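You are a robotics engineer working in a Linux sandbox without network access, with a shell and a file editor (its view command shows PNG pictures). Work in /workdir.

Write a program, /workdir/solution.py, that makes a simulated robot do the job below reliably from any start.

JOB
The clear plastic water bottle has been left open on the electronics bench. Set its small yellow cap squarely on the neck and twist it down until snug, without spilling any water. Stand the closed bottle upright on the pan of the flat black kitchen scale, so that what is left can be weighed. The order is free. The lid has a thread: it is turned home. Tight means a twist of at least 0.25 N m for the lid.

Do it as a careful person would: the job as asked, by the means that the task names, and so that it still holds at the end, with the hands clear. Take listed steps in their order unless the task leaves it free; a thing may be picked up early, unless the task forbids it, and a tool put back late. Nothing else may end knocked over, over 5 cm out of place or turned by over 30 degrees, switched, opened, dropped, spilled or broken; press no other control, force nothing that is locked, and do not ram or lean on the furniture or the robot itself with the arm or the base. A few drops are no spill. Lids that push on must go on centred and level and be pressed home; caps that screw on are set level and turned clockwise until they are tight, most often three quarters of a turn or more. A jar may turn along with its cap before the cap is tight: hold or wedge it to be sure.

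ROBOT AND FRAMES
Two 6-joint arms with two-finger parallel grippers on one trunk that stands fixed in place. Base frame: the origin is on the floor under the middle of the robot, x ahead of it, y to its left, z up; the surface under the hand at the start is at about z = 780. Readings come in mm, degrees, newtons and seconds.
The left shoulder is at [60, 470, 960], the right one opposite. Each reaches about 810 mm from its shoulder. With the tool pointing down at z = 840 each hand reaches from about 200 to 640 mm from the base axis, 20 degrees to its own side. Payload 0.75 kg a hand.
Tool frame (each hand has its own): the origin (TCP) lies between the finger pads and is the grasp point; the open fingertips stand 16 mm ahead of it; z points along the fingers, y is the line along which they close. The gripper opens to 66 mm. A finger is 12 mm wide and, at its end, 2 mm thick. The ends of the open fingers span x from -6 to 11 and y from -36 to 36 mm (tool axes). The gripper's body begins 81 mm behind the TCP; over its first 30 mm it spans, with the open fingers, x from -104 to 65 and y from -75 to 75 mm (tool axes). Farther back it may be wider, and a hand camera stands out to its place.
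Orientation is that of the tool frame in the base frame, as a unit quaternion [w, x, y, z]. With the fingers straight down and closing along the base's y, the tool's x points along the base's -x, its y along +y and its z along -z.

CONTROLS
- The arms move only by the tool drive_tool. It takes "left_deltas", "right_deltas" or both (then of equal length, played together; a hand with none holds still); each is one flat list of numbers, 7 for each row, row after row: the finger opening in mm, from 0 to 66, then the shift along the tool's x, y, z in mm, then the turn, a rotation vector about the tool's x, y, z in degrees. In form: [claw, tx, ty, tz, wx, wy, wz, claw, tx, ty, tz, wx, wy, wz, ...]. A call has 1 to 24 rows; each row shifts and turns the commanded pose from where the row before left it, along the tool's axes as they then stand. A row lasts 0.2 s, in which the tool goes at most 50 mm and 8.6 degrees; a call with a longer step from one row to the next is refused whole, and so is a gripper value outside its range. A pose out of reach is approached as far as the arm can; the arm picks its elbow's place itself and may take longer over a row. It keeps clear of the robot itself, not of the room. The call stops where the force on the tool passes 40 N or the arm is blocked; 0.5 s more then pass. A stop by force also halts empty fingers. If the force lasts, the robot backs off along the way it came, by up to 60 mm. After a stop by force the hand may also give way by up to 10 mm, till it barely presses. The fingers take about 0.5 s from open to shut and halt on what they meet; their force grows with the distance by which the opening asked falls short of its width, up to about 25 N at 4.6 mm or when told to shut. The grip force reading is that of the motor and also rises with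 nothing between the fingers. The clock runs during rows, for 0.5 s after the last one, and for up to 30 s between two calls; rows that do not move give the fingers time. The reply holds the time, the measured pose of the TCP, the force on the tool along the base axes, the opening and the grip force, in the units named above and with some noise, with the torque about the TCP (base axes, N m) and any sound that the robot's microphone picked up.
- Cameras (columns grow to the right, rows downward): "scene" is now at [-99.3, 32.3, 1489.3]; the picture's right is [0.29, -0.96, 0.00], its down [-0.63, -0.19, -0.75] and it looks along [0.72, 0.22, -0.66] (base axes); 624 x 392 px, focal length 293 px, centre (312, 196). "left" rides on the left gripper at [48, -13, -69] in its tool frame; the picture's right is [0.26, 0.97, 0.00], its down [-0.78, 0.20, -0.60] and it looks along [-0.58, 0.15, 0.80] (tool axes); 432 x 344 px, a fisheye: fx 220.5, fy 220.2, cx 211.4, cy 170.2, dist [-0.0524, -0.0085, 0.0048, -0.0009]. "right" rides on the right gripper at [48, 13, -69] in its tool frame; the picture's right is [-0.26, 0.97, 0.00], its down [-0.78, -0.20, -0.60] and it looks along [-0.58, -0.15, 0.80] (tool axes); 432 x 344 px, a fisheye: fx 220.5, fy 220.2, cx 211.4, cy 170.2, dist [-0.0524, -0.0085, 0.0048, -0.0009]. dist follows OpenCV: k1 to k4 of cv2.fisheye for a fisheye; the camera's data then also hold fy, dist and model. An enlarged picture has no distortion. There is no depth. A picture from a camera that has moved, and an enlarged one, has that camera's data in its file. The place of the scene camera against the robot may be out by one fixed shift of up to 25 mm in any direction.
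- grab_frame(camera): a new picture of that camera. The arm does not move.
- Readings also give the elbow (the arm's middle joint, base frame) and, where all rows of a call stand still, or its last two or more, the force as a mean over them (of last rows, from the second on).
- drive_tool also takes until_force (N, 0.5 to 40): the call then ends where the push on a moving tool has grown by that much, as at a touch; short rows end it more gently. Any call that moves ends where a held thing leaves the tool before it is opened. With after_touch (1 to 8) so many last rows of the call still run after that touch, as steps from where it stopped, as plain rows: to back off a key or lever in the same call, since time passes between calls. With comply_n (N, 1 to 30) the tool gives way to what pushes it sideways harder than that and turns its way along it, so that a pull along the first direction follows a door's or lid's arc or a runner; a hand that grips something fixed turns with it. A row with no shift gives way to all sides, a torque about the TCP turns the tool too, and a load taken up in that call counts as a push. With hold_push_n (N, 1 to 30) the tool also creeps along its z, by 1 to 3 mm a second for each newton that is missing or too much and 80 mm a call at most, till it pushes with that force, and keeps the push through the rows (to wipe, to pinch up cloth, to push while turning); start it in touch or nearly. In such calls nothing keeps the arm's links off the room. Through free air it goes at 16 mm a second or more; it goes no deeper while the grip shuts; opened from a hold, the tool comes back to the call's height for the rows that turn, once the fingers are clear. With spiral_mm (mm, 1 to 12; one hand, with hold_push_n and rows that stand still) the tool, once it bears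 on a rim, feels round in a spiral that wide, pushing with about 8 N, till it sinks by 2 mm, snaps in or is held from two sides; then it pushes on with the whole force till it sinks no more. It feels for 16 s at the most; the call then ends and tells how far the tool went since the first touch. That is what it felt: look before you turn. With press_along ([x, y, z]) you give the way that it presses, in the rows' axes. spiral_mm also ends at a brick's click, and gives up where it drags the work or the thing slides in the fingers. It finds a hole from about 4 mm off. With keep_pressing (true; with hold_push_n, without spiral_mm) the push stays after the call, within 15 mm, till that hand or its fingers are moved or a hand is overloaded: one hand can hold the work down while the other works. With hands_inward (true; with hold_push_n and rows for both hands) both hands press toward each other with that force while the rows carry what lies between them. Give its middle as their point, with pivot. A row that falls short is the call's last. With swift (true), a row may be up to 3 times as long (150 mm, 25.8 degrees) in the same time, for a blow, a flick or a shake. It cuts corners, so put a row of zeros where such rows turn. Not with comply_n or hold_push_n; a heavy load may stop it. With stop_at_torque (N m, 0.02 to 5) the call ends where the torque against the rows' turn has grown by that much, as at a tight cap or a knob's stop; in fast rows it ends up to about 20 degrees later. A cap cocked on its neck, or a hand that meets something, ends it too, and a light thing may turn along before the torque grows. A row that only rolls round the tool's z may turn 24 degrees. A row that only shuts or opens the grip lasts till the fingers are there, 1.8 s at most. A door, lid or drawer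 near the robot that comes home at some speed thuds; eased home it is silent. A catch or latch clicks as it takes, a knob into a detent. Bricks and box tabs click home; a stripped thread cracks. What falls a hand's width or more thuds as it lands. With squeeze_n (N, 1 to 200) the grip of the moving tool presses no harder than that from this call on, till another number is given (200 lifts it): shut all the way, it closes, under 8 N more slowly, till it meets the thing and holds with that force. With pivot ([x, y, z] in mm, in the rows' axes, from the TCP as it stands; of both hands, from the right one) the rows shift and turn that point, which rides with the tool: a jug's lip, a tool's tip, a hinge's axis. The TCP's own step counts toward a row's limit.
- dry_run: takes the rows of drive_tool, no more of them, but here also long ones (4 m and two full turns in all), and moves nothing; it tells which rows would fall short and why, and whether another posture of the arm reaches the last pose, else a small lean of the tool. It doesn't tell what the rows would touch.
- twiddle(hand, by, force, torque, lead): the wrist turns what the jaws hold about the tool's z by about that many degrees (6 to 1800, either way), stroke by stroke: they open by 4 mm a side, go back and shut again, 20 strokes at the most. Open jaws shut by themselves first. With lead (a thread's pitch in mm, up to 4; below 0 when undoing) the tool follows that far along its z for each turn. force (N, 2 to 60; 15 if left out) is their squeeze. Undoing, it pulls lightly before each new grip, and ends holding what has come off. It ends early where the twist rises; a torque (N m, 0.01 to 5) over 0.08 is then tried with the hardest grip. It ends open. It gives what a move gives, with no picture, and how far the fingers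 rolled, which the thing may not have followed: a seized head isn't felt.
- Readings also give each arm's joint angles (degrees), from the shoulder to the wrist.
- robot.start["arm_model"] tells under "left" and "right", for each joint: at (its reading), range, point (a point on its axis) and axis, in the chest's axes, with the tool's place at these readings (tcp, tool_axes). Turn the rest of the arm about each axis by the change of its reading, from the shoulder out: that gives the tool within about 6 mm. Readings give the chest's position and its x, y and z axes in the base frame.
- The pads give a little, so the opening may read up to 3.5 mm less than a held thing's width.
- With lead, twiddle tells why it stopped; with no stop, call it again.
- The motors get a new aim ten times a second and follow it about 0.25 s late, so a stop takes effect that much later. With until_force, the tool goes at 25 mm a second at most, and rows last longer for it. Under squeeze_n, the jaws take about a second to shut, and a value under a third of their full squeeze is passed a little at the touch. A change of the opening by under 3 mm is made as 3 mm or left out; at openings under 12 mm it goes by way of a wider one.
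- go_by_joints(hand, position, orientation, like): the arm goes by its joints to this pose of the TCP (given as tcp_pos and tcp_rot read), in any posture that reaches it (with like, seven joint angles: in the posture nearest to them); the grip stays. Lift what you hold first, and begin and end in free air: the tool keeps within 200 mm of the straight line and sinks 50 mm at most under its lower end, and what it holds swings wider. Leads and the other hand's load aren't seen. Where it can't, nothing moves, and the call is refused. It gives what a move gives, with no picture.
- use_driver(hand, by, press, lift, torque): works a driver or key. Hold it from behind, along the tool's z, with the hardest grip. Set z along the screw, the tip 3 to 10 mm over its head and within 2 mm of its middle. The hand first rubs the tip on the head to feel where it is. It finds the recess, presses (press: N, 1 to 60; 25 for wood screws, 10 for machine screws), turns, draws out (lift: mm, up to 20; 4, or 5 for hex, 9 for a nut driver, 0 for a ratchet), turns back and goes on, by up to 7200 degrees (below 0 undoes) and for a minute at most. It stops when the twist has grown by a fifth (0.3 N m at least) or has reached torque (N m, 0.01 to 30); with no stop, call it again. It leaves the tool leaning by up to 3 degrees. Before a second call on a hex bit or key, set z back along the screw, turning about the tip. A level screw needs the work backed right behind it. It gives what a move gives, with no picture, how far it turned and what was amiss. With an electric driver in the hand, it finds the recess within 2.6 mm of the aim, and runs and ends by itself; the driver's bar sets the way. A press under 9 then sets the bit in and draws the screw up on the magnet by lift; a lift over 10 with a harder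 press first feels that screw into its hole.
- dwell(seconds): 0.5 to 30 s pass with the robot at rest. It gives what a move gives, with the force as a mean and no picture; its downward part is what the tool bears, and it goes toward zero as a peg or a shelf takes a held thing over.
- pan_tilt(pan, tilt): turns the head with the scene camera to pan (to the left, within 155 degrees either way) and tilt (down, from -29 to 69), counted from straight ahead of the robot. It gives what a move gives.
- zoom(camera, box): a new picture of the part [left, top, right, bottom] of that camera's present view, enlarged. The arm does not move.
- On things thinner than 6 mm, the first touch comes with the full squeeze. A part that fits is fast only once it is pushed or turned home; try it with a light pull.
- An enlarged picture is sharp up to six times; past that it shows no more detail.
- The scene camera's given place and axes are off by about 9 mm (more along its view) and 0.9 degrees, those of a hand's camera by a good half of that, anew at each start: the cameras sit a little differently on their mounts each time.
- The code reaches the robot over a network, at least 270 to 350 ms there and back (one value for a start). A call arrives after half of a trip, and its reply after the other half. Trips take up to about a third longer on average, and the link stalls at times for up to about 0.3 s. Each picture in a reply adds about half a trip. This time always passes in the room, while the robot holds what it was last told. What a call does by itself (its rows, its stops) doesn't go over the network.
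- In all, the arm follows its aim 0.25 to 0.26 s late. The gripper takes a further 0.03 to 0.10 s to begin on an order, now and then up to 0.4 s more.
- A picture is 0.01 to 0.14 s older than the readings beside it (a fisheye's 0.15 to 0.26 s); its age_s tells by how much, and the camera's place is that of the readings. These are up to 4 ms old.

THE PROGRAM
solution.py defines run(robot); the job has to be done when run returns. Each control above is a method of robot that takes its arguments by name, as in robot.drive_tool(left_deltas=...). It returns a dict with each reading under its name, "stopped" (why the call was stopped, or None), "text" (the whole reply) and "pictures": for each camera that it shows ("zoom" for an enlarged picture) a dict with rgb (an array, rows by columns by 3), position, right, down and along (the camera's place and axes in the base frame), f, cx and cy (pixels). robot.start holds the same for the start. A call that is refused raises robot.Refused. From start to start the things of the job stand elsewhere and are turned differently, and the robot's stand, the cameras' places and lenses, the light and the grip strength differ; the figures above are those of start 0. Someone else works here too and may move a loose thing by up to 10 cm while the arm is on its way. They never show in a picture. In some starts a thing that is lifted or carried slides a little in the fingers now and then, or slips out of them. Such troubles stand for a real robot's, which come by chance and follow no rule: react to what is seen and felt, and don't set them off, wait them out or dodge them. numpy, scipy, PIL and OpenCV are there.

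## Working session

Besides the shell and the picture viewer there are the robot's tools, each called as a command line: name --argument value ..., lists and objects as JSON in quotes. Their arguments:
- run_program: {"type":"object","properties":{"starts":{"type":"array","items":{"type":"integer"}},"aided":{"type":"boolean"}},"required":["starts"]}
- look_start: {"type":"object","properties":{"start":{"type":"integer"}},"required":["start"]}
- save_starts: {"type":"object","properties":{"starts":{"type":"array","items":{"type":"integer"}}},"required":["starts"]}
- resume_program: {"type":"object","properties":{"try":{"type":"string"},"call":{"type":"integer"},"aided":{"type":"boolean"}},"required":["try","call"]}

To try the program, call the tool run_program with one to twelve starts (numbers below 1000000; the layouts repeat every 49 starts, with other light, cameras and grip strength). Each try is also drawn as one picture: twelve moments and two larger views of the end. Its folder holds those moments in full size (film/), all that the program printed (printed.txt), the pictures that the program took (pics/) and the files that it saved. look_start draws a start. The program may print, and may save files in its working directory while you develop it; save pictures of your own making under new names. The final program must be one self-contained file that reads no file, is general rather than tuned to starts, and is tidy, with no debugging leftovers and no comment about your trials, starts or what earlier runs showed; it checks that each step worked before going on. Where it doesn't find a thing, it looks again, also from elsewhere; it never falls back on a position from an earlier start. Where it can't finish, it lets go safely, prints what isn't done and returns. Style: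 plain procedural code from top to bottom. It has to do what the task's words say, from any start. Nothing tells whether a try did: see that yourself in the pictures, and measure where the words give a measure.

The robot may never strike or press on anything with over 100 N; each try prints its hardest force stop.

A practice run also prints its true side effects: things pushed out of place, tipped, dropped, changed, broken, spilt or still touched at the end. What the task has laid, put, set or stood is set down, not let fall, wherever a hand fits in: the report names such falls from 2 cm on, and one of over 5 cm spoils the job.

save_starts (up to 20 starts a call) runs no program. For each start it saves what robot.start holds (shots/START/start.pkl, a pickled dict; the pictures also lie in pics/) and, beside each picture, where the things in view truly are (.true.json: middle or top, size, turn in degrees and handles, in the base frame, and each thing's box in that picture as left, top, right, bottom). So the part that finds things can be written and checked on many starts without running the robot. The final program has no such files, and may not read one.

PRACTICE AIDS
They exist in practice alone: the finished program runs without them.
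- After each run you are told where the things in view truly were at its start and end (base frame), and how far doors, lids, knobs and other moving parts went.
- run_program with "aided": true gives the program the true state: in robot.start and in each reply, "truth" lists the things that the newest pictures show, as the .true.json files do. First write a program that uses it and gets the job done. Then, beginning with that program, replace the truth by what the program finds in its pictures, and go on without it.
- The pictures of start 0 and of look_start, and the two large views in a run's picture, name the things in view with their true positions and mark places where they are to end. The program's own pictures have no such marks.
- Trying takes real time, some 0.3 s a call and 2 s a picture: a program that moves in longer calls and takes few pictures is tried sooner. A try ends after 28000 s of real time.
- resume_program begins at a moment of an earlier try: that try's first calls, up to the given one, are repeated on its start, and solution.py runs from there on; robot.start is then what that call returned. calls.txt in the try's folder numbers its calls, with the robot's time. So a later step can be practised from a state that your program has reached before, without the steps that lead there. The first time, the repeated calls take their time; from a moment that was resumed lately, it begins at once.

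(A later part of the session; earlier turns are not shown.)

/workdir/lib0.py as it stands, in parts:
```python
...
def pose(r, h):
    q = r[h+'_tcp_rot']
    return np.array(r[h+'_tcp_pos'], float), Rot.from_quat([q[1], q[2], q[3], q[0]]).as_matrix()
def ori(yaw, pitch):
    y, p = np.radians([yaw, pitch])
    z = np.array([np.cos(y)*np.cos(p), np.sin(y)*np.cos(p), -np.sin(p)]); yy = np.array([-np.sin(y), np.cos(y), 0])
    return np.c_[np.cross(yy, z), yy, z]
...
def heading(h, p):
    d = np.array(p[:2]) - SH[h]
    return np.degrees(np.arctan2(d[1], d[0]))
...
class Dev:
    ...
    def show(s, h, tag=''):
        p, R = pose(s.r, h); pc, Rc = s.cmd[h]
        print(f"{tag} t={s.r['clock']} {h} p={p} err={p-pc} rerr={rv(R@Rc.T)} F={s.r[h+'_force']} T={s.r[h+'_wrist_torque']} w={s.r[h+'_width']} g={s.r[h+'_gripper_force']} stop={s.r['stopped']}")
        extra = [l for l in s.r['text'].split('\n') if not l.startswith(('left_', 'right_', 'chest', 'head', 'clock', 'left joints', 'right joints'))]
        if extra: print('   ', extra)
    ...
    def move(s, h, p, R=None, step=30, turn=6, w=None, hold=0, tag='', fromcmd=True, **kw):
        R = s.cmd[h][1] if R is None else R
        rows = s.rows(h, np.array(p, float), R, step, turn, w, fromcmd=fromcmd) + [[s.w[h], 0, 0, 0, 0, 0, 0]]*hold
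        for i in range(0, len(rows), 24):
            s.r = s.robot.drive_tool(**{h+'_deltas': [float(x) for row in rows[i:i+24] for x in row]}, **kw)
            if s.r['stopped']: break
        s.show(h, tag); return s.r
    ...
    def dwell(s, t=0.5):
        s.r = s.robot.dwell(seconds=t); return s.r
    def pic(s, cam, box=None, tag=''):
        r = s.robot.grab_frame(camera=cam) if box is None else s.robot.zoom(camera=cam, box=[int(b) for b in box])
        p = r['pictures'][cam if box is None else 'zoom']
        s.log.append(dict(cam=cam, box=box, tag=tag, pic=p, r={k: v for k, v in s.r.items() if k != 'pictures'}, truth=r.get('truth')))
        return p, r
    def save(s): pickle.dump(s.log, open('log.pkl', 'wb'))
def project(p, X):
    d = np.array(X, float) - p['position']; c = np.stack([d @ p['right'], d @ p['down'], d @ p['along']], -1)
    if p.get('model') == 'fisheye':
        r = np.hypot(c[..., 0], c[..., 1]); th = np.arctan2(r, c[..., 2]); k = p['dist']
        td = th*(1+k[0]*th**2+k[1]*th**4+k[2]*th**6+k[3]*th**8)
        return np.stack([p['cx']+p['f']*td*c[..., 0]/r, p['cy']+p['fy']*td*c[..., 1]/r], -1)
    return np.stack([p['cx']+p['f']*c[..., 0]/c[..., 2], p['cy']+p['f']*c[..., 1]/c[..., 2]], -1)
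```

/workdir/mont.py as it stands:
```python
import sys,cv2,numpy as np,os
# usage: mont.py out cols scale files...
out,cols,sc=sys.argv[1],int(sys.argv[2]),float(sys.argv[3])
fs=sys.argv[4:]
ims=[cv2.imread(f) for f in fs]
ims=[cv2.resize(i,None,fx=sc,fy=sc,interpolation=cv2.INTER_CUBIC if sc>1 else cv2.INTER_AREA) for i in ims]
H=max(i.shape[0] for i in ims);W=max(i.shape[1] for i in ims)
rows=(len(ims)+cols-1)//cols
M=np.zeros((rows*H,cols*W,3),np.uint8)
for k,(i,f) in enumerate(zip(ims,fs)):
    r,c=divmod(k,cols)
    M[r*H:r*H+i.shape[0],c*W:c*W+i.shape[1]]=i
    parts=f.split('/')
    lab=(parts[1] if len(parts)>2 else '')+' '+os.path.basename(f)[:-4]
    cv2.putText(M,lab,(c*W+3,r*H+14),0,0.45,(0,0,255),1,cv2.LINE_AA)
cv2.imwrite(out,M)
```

run_program --starts '[0]' --aided true

```text
start 0: the program ran to its end; ended at 48 s after 37 calls; force stops 0; side effects: none; picture: runs/004_start0/film.png
truly, at the start (base frame, mm): water bottle middle [462.0, 43.0, 886.0], turned 107.0 degrees; kitchen scale pan top [675.0, -140.0, 798.0], turned -90.0 degrees; lid middle [450.0, -100.0, 786.0], turned -90.0 degrees
truly, at the end (base frame, mm): water bottle middle [462.0, 43.0, 886.0], turned 107.0 degrees; lid middle [450.0, -100.0, 786.0], turned -90.0 degrees; kitchen scale tare button middle [571.0, -195.0, 799.0], slid to -0.0 (shut 0.0, open 2.0); kitchen scale middle [657.0, -140.0, 789.0], turned -90.0 degrees; pitch stick middle [649.0, 98.0, 842.0], turned to -0.0 degrees (shut 0.0, open 24.0); radio transmitter middle [649.0, 140.0, 800.0], turned -90.0 degrees; throttle stick middle [641.0, 182.0, 840.0], turned to -0.0 degrees (shut 0.0, open 48.0); radio power key middle [649.0, 140.0, 820.0], slid to -0.0 (shut 0.0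, open 2.0); arming switch middle [676.0, 201.0, 832.0], turned to -0.0 degrees (shut 0.0, open 40.0); cotton swab middle [791.0, -135.0, 782.0], turned -4.0 degrees; cotton swab middle [805.0, -144.0, 782.0], turned 0.0 degrees; cotton swab middle [819.0, -153.0, 782.0], turned 4.0 degrees; anti-static brush middle [792.0, -272.0, 788.0], turned 0.0 degrees; dish sponge middle [877.0, -162.0, 796.0]
truly, parts that move: throttle stick turns from 0 (shut) to 48 (open) degrees: -0 at the start, -0 to -0 on the way, -0 at the end; pitch stick turns from 0 (shut) to 24 (open) degrees: -0 at the start, -0 to -0 on the way, -0 at the end; radio power key slides from 0 (shut) to 2 (open) mm: -0 at the start, -0 to -0 on the way, -0 at the end; arming switch turns from 0 (shut) to 40 (open) degrees: -0 at the start, -0 to -0 on the way, -0 at the end; kitchen scale tare button slides from 0 (shut) to 2 (open) mm: -0 at the start, -0 to -0 on the way, -0 at the end
6.0 g=0.2 stop=None
-1mm t=13.4 left p=[ 277.6  287.  1096.9] err=[ 0.2  0.9 -2.1] rerr=[ 0.3  0.3 -0.1] F=[2.8, -1.9, -1.5] T=[0.03, -0.04, -0.02] w=66.0 g=0.1 stop=None
-1mm t=14.4 left p=[ 277.5  286.8 1097. ] err=[ 0.1  1.7 -2. ] rerr=[ 0.2  0.3 -0.1] F=[0.3, -0.1, -3.5] T=[-0.02, -0.02, -0.04] w=66.0 g=0.0 stop=None
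pre t=18.7 left p=[ 343.6  169.7 1026.2] err=[-8.7 10.2 16.2] rerr=[2.7 7.3 3.9] F=[0.9, -0.4, 6.9] T=[0.25, 0.35, 0.0] w=66.0 g=0.0 stop=None
    ['left hand out of reach, approached as far as the arm can: row 16 (row 16: joint 6 at its end (1 is at the shoulder); short by 5.0 mm and 3.0 degrees)']
pre2 t=19.9 left p=[355.9 153.  993.4] err=[-37.6  37.2  43.4] rerr=[3.6 7.3 4.6] F=[-5.2, 7.6, 5.4] T=[0.31, 0.34, -0.03] w=66.0 g=0.1 stop=None
    ['left hand out of reach, approached as far as the arm can: row 2 (row 2: joint 6 at its end (1 is at the shoulder); short by 20.0 mm and 1.0 degrees)']
 t=21.8 left p=[356.6 152.7 993.6] err=[-36.9  36.9  43.6] rerr=[3.6 7.3 4.6] F=[-5.3, 7.1, 6.2] T=[0.23, 0.28, 0.03] w=66.0 g=0.0 stop=None
pre3 t=24.4 left p=[393.  118.1 989.5] err=[-34.7  38.7  39.5] rerr=[3.7 6.9 4.5] F=[-9.5, 7.8, 1.8] T=[-0.36, -0.32, 0.11] w=66.0 g=0.0 stop=None
 t=26.3 left p=[393.3 117.9 989.7] err=[-34.4  38.5  39.7] rerr=[3.7 6.9 4.5] F=[-6.9, 6.5, 1.9] T=[-0.28, -0.27, 0.1] w=66.0 g=0.0 stop=None
r t=29.2 right p=[ 447.4 -161.1 1095. ] err=[-2.6 -1.1  2. ] rerr=[ 0.4  0.2 -0.4] F=[-22.3, -17.5, -15.7] T=[0.1, -0.24, -0.06] w=66.0 g=0.1 stop=None
r t=31.9 right p=[451.  -99.8 898.9] err=[1.  0.2 5.9] rerr=[ 0.6 -0.1 -0.1] F=[5.2, 4.1, 6.4] T=[-0.22, 0.3, 0.03] w=66.0 g=0.0 stop=None
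 t=33.8 right p=[450.5 -99.9 897.9] err=[0.5 0.1 4.9] rerr=[ 0.5 -0.  -0.1] F=[2.4, 2.6, 5.6] T=[-0.15, 0.29, 0.03] w=66.0 g=0.1 stop=None
r t=35.9 right p=[451.6 -99.2 844.8] err=[1.6 0.8 6.8] rerr=[ 0.6 -0.1 -0.2] F=[4.2, 4.2, 5.6] T=[-0.17, 0.32, -0.01] w=66.0 g=0.1 stop=None
 t=37.7 right p=[451.2 -99.1 843.8] err=[1.2 0.9 5.8] rerr=[ 0.5 -0.  -0.2] F=[2.1, 1.7, 5.1] T=[-0.17, 0.25, -0.07] w=66.0 g=0.0 stop=None
grip t=40.5 right p=[450.9 -99.2 843. ] err=[0.9 0.8 5. ] rerr=[ 0.4  0.2 -0.2] F=[-2.1, -2.0, 3.6] T=[-0.09, 0.01, -0.03] w=40.0 g=0.0 stop=None
grip t=42.9 right p=[451.3 -99.6 842.1] err=[1.3 0.4 4.1] rerr=[ 0.3 -0.1  0.1] F=[0.7, 0.9, 4.5] T=[-0.17, 0.05, -0.04] w=20.1 g=0.0 stop=None
grip t=45.3 right p=[450.9 -99.5 841.7] err=[0.9 0.5 3.7] rerr=[0.4 0.  0.1] F=[-9.9, -8.5, 1.7] T=[0.17, -0.29, 0.02] w=0.0 g=19.4 stop=None
```

```bash
cd /workdir; head -12 runs/004_start0/printed.txt; ls runs/004_start0 runs/004_start0/pics/*.png; python3 mont.py view/m.png 4 1 $(ls runs/004_start0/pics/*.png | tail -n +4)
```

```text
a t=2.1 left p=[ 277.4  284.1 1096.4] err=[ 0.  -1.  -2.6] rerr=[0.5 0.5 0. ] F=[9.2, -8.4, 7.7] T=[0.27, 0.37, 0.03] w=66.0 g=0.1 stop=None
still t=3.4 left p=[ 277.4  285.2 1096. ] err=[ 0.   0.1 -3. ] rerr=[0.5 0.6 0. ] F=[8.4, -8.8, 7.2] T=[0.26, 0.31, 0.03] w=66.0 g=0.0 stop=None
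still t=4.7 left p=[ 277.4  285.3 1095.9] err=[ 0.   0.2 -3.1] rerr=[0.5 0.6 0. ] F=[8.7, -8.3, 5.8] T=[0.26, 0.29, 0.04] w=66.0 g=0.1 stop=None
still t=5.9 left p=[ 277.6  285.7 1095.9] err=[ 0.2  0.6 -3.1] rerr=[0.5 0.6 0. ] F=[5.3, -5.9, 3.2] T=[0.21, 0.19, 0.04] w=66.0 g=0.1 stop=None
1mm t=7.0 left p=[ 277.6  285.7 1096. ] err=[ 0.2 -0.4 -3. ] rerr=[0.5 0.5 0. ] F=[7.8, -6.6, 3.7] T=[0.15, 0.17, 0.04] w=66.0 g=0.0 stop=None
1mm t=8.0 left p=[ 278.3  286.4 1096.1] err=[ 0.9 -0.7 -2.9] rerr=[0.5 0.5 0. ] F=[7.9, -9.0, 4.7] T=[0.16, 0.15, 0.04] w=66.0 g=0.0 stop=None
1mm t=9.1 left p=[ 278.7  287.3 1095.9] err=[ 1.3 -0.8 -3.1] rerr=[0.3 0.5 0. ] F=[7.9, -8.5, 4.9] T=[0.14, 0.16, 0.02] w=66.0 g=0.1 stop=None
1mm t=10.1 left p=[ 278.5  287.6 1096.3] err=[ 1.1 -1.5 -2.7] rerr=[0.3 0.3 0. ] F=[8.4, -8.1, 5.5] T=[0.05, 0.0, 0.03] w=66.0 g=0.0 stop=None
-1mm t=11.2 left p=[ 278.4  287.7 1096.3] err=[ 1.  -0.4 -2.7] rerr=[0.3 0.3 0. ] F=[7.5, -7.4, 3.9] T=[0.05, 0.01, 0.06] w=66.0 g=0.1 stop=None
-1mm t=12.3 left p=[ 278.3  287.8 1096.3] err=[ 0.9  0.7 -2.7] rerr=[0.3 0.3 0. ] F=[5.0, -3.4, -0.6] T=[0.04, 0.04, 0.0] w=66.0 g=0.2 stop=None
-1mm t=13.4 left p=[ 277.6  287.  1096.9] err=[ 0.2  0.9 -2.1] rerr=[ 0.3  0.3 -0.1] F=[2.8, -1.9, -1.5] T=[0.03, -0.04, -0.02] w=66.0 g=0.1 stop=None
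-1mm t=14.4 left p=[ 277.5  286.8 1097. ] err=[ 0.1  1.7 -2. ] rerr=[ 0.2  0.3 -0.1] F=[0.3, -0.1, -3.5] T=[-0.02, -0.02, -0.04] w=66.0 g=0.0 stop=None
runs/004_start0/pics/000_left.png
runs/004_start0/pics/000_right.png
runs/004_start0/pics/000_scene.png
runs/004_start0/pics/019_left.png
runs/004_start0/pics/020_zoom.png
runs/004_start0/pics/024_left.png
runs/004_start0/pics/029_right.png
runs/004_start0/pics/033_right.png
runs/004_start0/pics/034_zoom.png
runs/004_start0/pics/036_right.png
runs/004_start0/pics/039_right.png
runs/004_start0/pics/041_right.png
runs/004_start0/pics/042_zoom.png
runs/004_start0/pics/044_zoom.png

runs/004_start0:
calls.txt
film
film.png
log.pkl
pics
printed.txt
solution.py
```

View /workdir/view/m.png

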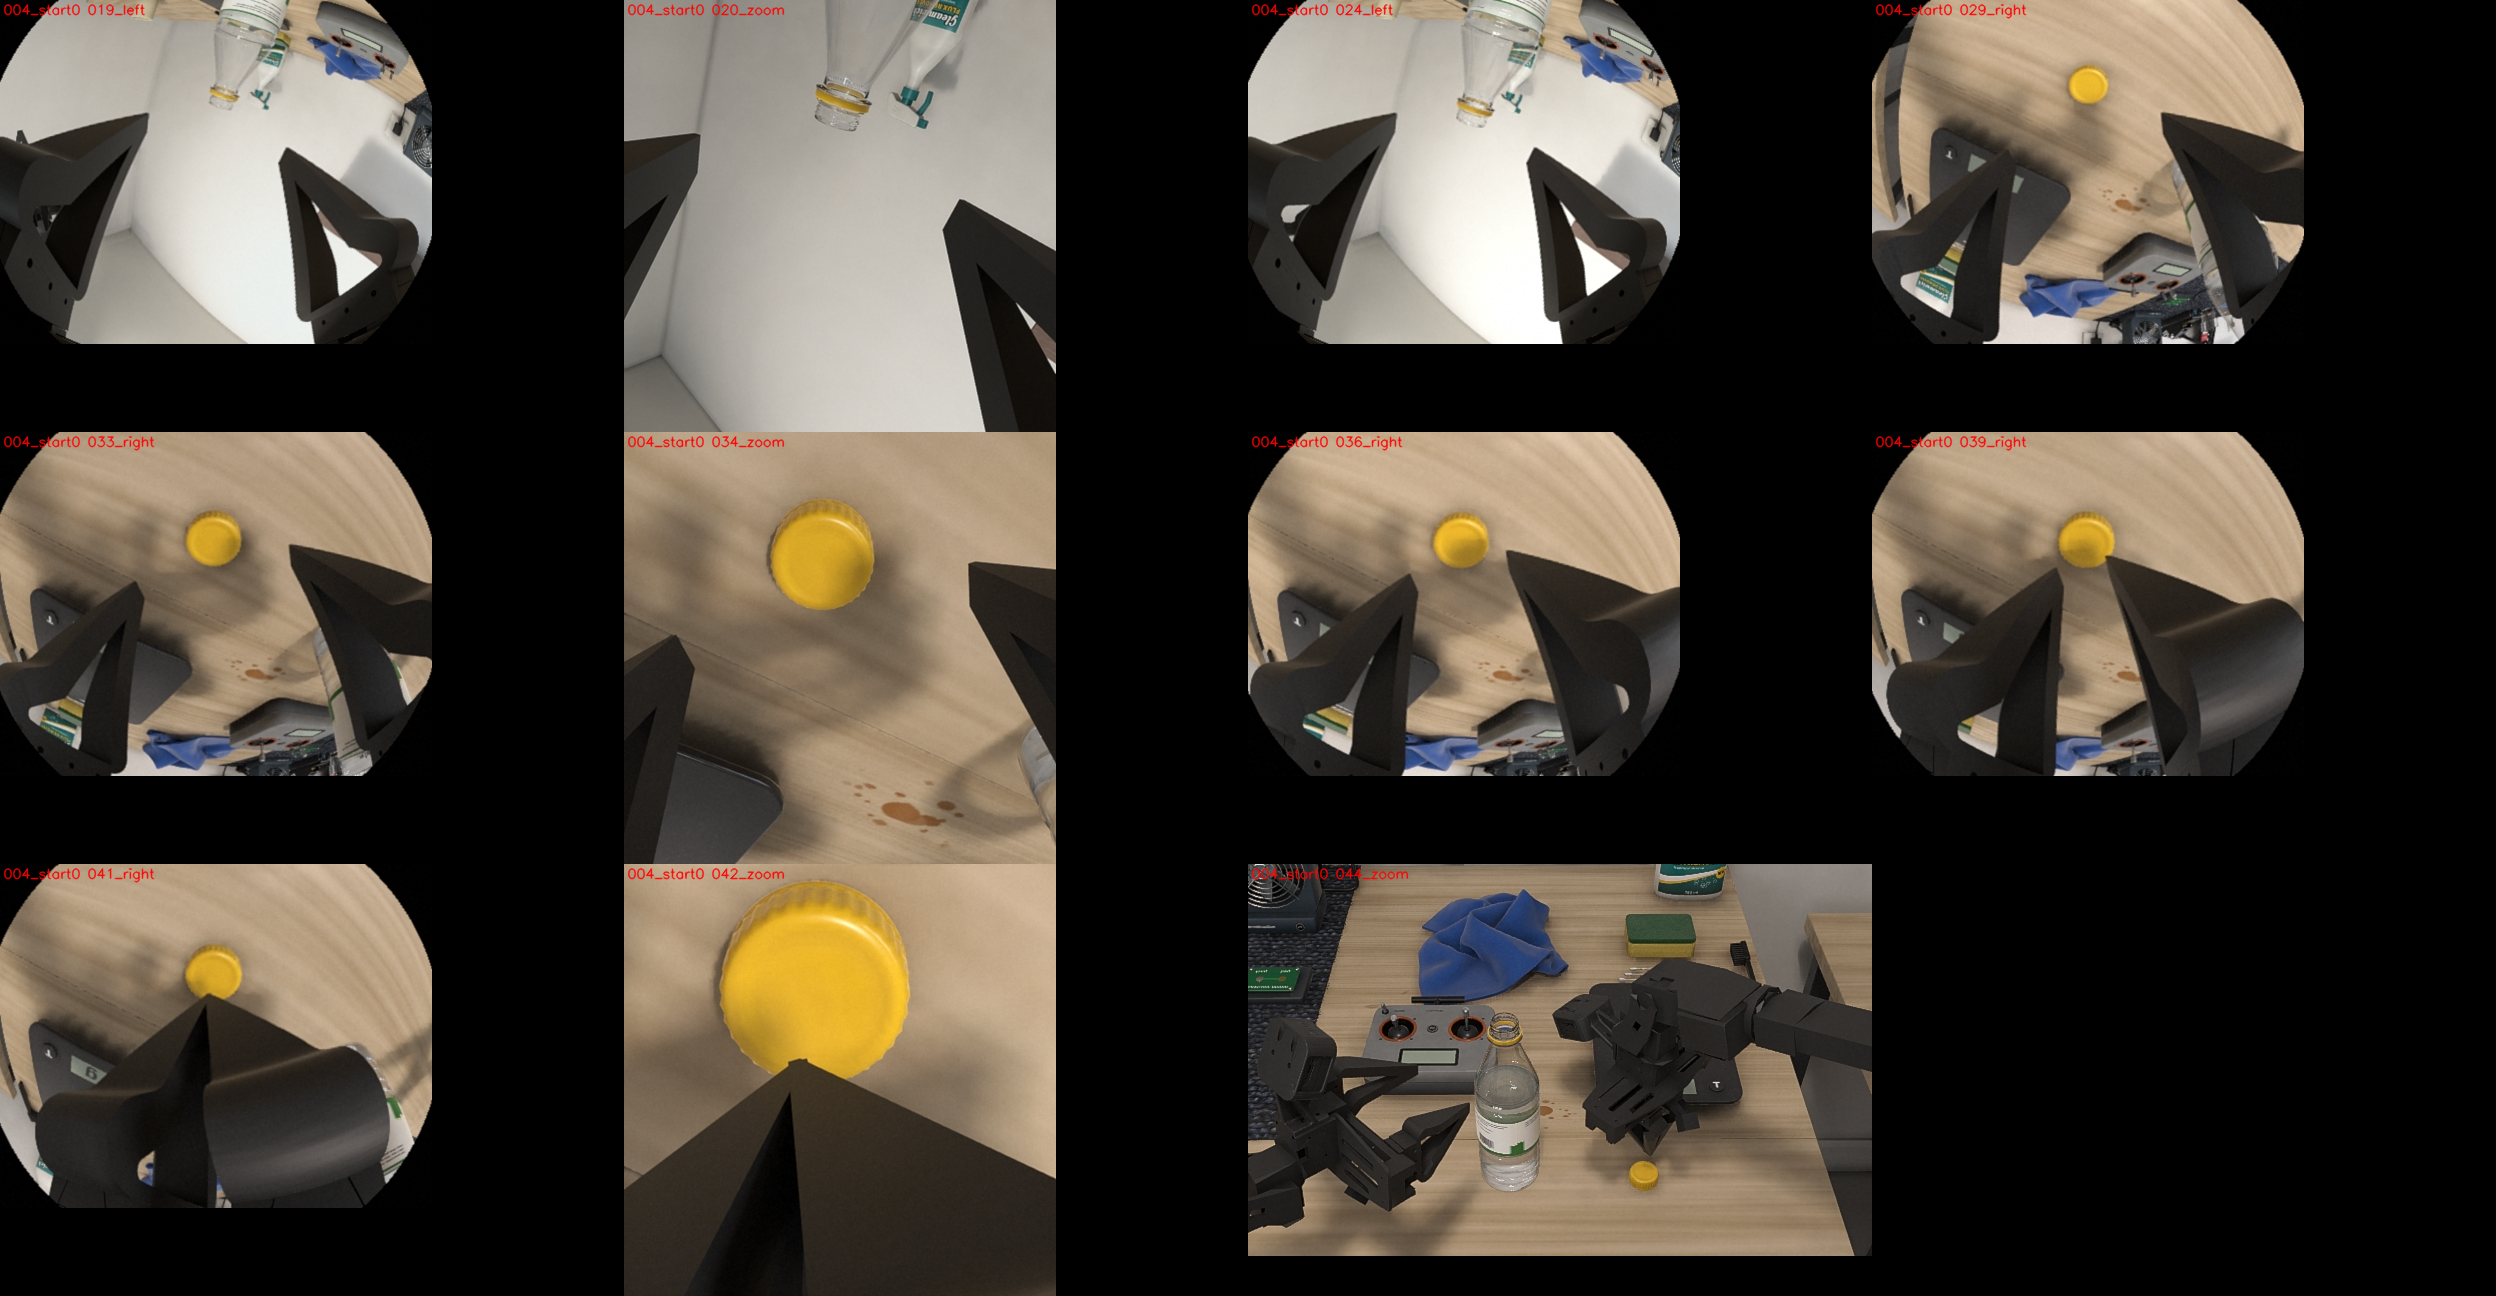

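```bash
cd /workdir; cat > an1.py <<'EOF'
from lib0 import *
import sys
L=pickle.load(open(sys.argv[1]+'/log.pkl','rb'))
def circle(c,r,n=60):
    a=np.linspace(0,2*np.pi,n);return np.c_[c[0]+r*np.cos(a),c[1]+r*np.sin(a),np.full(n,c[2])]
ims=[]
for e in L:
    p=e['pic'];im=cv2.resize(p['rgb'],None,fx=2,fy=2,interpolation=cv2.INTER_CUBIC)
    print(e['cam'],e['box'],{k:v for k,v in p.items() if k!='rgb'}, e['r']['left_joint angles'])
    for c,r in (([450,-100,793],16),([450,-100,780],16),([462,43,993],13),([462,43,976],16),([462,43,780],32),([462,43,920],32)):
        uv=project(p,circle(c,r))
        cv2.polylines(im,[((uv*2)*16).astype(np.int32)],False,(255,0,0),1,cv2.LINE_AA,4)
    for h in ('left','right'):
        P,R=pose(e['r'],h);w=e['r'][h+'_width']
        for s in (-1,1):
            for x in (-6,0,6):
              for z in (0,16):
                uv=project(p,P+R@[x,s*w/2,z])
                cv2.circle(im,tuple((uv*2).astype(int)),2,(0,255,0),-1)
    ims.append(im)
for k,i in enumerate(ims): cv2.imwrite(f'view/o{k:02d}.png',i[:,:,::-1])
EOF
python3 an1.py runs/004_start0; python3 mont.py view/m.png 3 0.8 view/o01.png view/o03.png view/o05.png view/o08.png view/o09.png view/o10.png
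```

```text
left None {'position': array([291.2, 192.6, 957.3]), 'right': array([ 0.6,  0.7, -0.3]), 'down': array([-0.2,  0.5,  0.8]), 'along': array([ 0.8, -0.5,  0.5]), 'f': 220.5, 'cx': 211.4, 'cy': 170.2, 'fy': 220.2, 'dist': array([-0.1, -0. ,  0. , -0. ]), 'model': 'fisheye', 'age_s': 0.19} [50.8, -0.4, 0.0, 143.5, -168.3, 46.0, 175.4]
left [130, 60, 310, 260] {'position': array([291.3, 192.5, 957.3]), 'right': array([ 0.6,  0.7, -0.3]), 'down': array([-0.2,  0.5,  0.8]), 'along': array([ 0.8, -0.5,  0.5]), 'f': 395.0, 'cx': 194.0, 'cy': 242.5, 'age_s': 0.211} [50.8, -0.4, 0.0, 143.5, -168.3, 46.0, 175.4]
left None {'position': array([328.4, 158.1, 953.1]), 'right': array([ 0.6,  0.7, -0.3]), 'down': array([-0.2,  0.5,  0.8]), 'along': array([ 0.8, -0.5,  0.5]), 'f': 220.5, 'cx': 211.4, 'cy': 170.2, 'fy': 220.2, 'dist': array([-0.1, -0. ,  0. , -0. ]), 'model': 'fisheye', 'age_s': 0.192} [49.4, 7.7, 0.0, 133.4, -169.9, 44.0, 175.8]
right None {'position': array([ 408.2, -124.7,  967.8]), 'right': array([-0.5,  0.9,  0. ]), 'down': array([0.7, 0.4, 0.6]), 'along': array([ 0.5,  0.3, -0.8]), 'f': 220.5, 'cx': 211.4, 'cy': 170.2, 'fy': 220.2, 'dist': array([-0.1, -0. ,  0. , -0. ]), 'model': 'fisheye', 'age_s': 0.163} [49.4, 7.8, 0.0, 133.2, -169.9, 43.9, 175.8]
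right None {'position': array([ 408.5, -123.9,  913.7]), 'right': array([-0.5,  0.9,  0. ]), 'down': array([0.7, 0.4, 0.6]), 'along': array([ 0.5,  0.3, -0.8]), 'f': 220.5, 'cx': 211.4, 'cy': 170.2, 'fy': 220.2, 'dist': array([-0.1, -0. ,  0. , -0. ]), 'model': 'fisheye', 'age_s': 0.178} [49.4, 7.9, 0.0, 133.1, -169.9, 43.8, 175.8]
right [130, 60, 310, 260] {'position': array([ 408.4, -124. ,  913.5]), 'right': array([-0.5,  0.9,  0. ]), 'down': array([0.7, 0.4, 0.6]), 'along': array([ 0.5,  0.3, -0.8]), 'f': 395.0, 'cx': 194.0, 'cy': 242.5, 'age_s': 0.182} [49.4, 7.9, 0.0, 133.1, -169.9, 43.8, 175.8]
right None {'position': array([ 408.4, -124.1,  912.8]), 'right': array([-0.5,  0.9,  0. ]), 'down': array([0.7, 0.4, 0.6]), 'along': array([ 0.5,  0.3, -0.8]), 'f': 220.5, 'cx': 211.4, 'cy': 170.2, 'fy': 220.2, 'dist': array([-0.1, -0. ,  0. , -0. ]), 'model': 'fisheye', 'age_s': 0.174} [49.4, 7.9, 0.0, 133.1, -169.9, 43.8, 175.8]
right None {'position': array([ 408.7, -124.7,  912. ]), 'right': array([-0.5,  0.9,  0. ]), 'down': array([0.7, 0.4, 0.6]), 'along': array([ 0.5,  0.3, -0.8]), 'f': 220.5, 'cx': 211.4, 'cy': 170.2, 'fy': 220.2, 'dist': array([-0.1, -0. ,  0. , -0. ]), 'model': 'fisheye', 'age_s': 0.193} [49.4, 7.9, 0.0, 133.1, -169.9, 43.8, 175.8]
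right None {'position': array([ 408.5, -124.5,  911.7]), 'right': array([-0.5,  0.9,  0. ]), 'down': array([0.7, 0.4, 0.6]), 'along': array([ 0.5,  0.3, -0.8]), 'f': 220.5, 'cx': 211.4, 'cy': 170.2, 'fy': 220.2, 'dist': array([-0.1, -0. ,  0. , -0. ]), 'model': 'fisheye', 'age_s': 0.168} [49.3, 8.0, 0.0, 133.1, -169.9, 43.8, 175.8]
right [160, 80, 280, 200] {'position': array([ 408.5, -124.5,  911.6]), 'right': array([-0.5,  0.9,  0. ]), 'down': array([0.7, 0.4, 0.6]), 'along': array([ 0.5,  0.3, -0.8]), 'f': 715.7, 'cx': 182.7, 'cy': 328.9, 'age_s': 0.166} [49.3, 8.0, 0.0, 133.1, -169.9, 43.8, 175.8]
scene [220, 120, 420, 260] {'position': array([ -99.1,   -0.1, 1482.2]), 'right': array([-0., -1.,  0.]), 'down': array([-0.7,  0. , -0.7]), 'along': array([ 0.7, -0. , -0.7]), 'f': 819.4, 'cx': 289.6, 'cy': 212.8, 'age_s': 0.031} [49.3, 8.0, 0.0, 133.1, -170.0, 43.8, 175.8]
```

View /workdir/view/m.png

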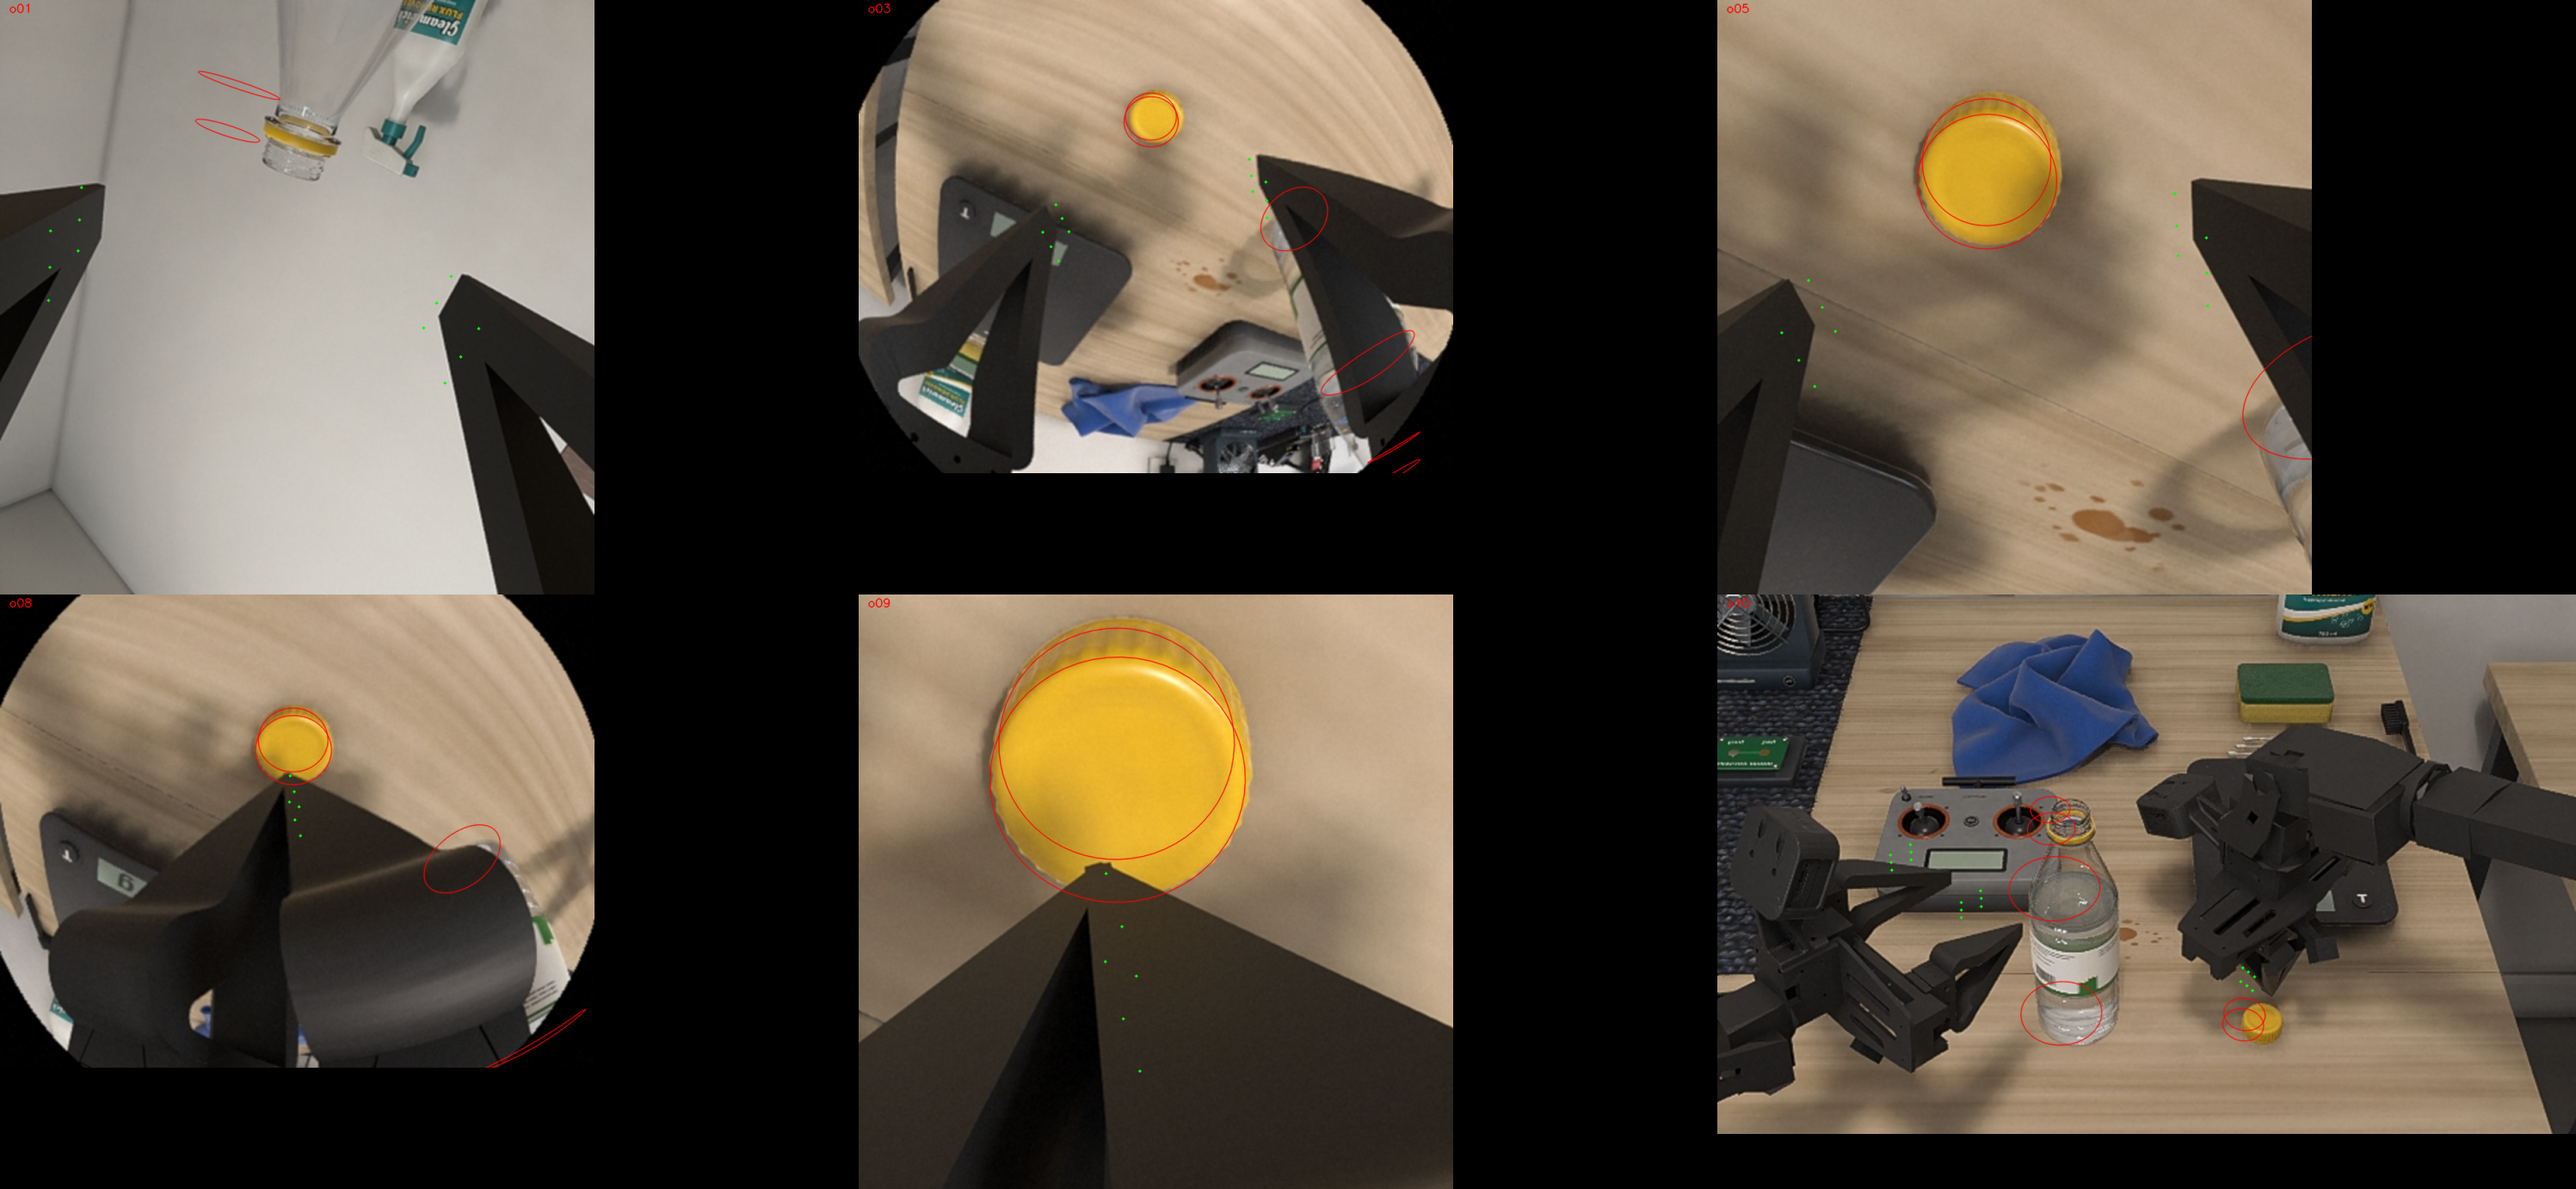

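```bash
cd /workdir; cat >> lib0.py <<'EOF'
def quat(R):
    x, y, z, w = Rot.from_matrix(R).as_quat(); return [float(w), float(x), float(y), float(z)]
def joints(d, h, p, R, like, tag='j'):
    d.r = d.robot.go_by_joints(hand=h, position=[float(x) for x in p], orientation=quat(R), like=[float(x) for x in like])
    d.cmd[h] = (np.array(p, float), R); d.show(h, tag); print('    q', d.r[h+'_joint angles'])
def things(robot):
    return {t['name']: t for t in robot.start['truth']}
EOF
cat > e2.py <<'EOF'
def run(robot):
    d = Dev(robot); T = things(robot)
    B = np.r_[T['water bottle']['centre'][:2], 950.]; L = np.r_[T['lid']['centre'][:2], 793.]
    a = heading('left', B); Rl = ori(a, 0)
    d.move('right', [300, -330, 1100], ori(30, 90))
    joints(d, 'left', B - 140*Rl[:, 2] + [0, 0, 90], Rl, [-a, 10, 0, 130, 0, -50, 0])
    d.dwell(0.5); d.pic('left')
    for back, up in ((140, 30), (80, 30), (80, -20), (50, 0)):
        d.move('left', B - back*Rl[:, 2] + [0, 0, up], Rl, tag='pre2', hold=3)
        d.pic('left'); d.pic('left', [110, 0, 330, 220])
    d.move('left', B - 140*Rl[:, 2], Rl, tag='back', hold=3)
    d.r = robot.pan_tilt(pan=0, tilt=45)
    p, _ = d.pic('scene')
    u, v = project(p, B - [0, 0, 60])
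    d.pic('scene', [u-60, v-40, u+60, v+40])
    W = np.array([360, -80, 1060.])
    d.move('right', W, ori(heading('right', W), 90), hold=3)
    d.pic('right')
    d.move('right', L + [0, 0, 150], ori(heading('right', L), 90), hold=3)
    d.pic('right')
    d.move('right', L + [0, 0, 45], ori(heading('right', L), 90), hold=3)
    d.pic('right'); d.pic('right', [130, 60, 310, 260])
    d.save()
EOF
cat lib0.py e2.py > solution.py
```

```text
(no output)
```

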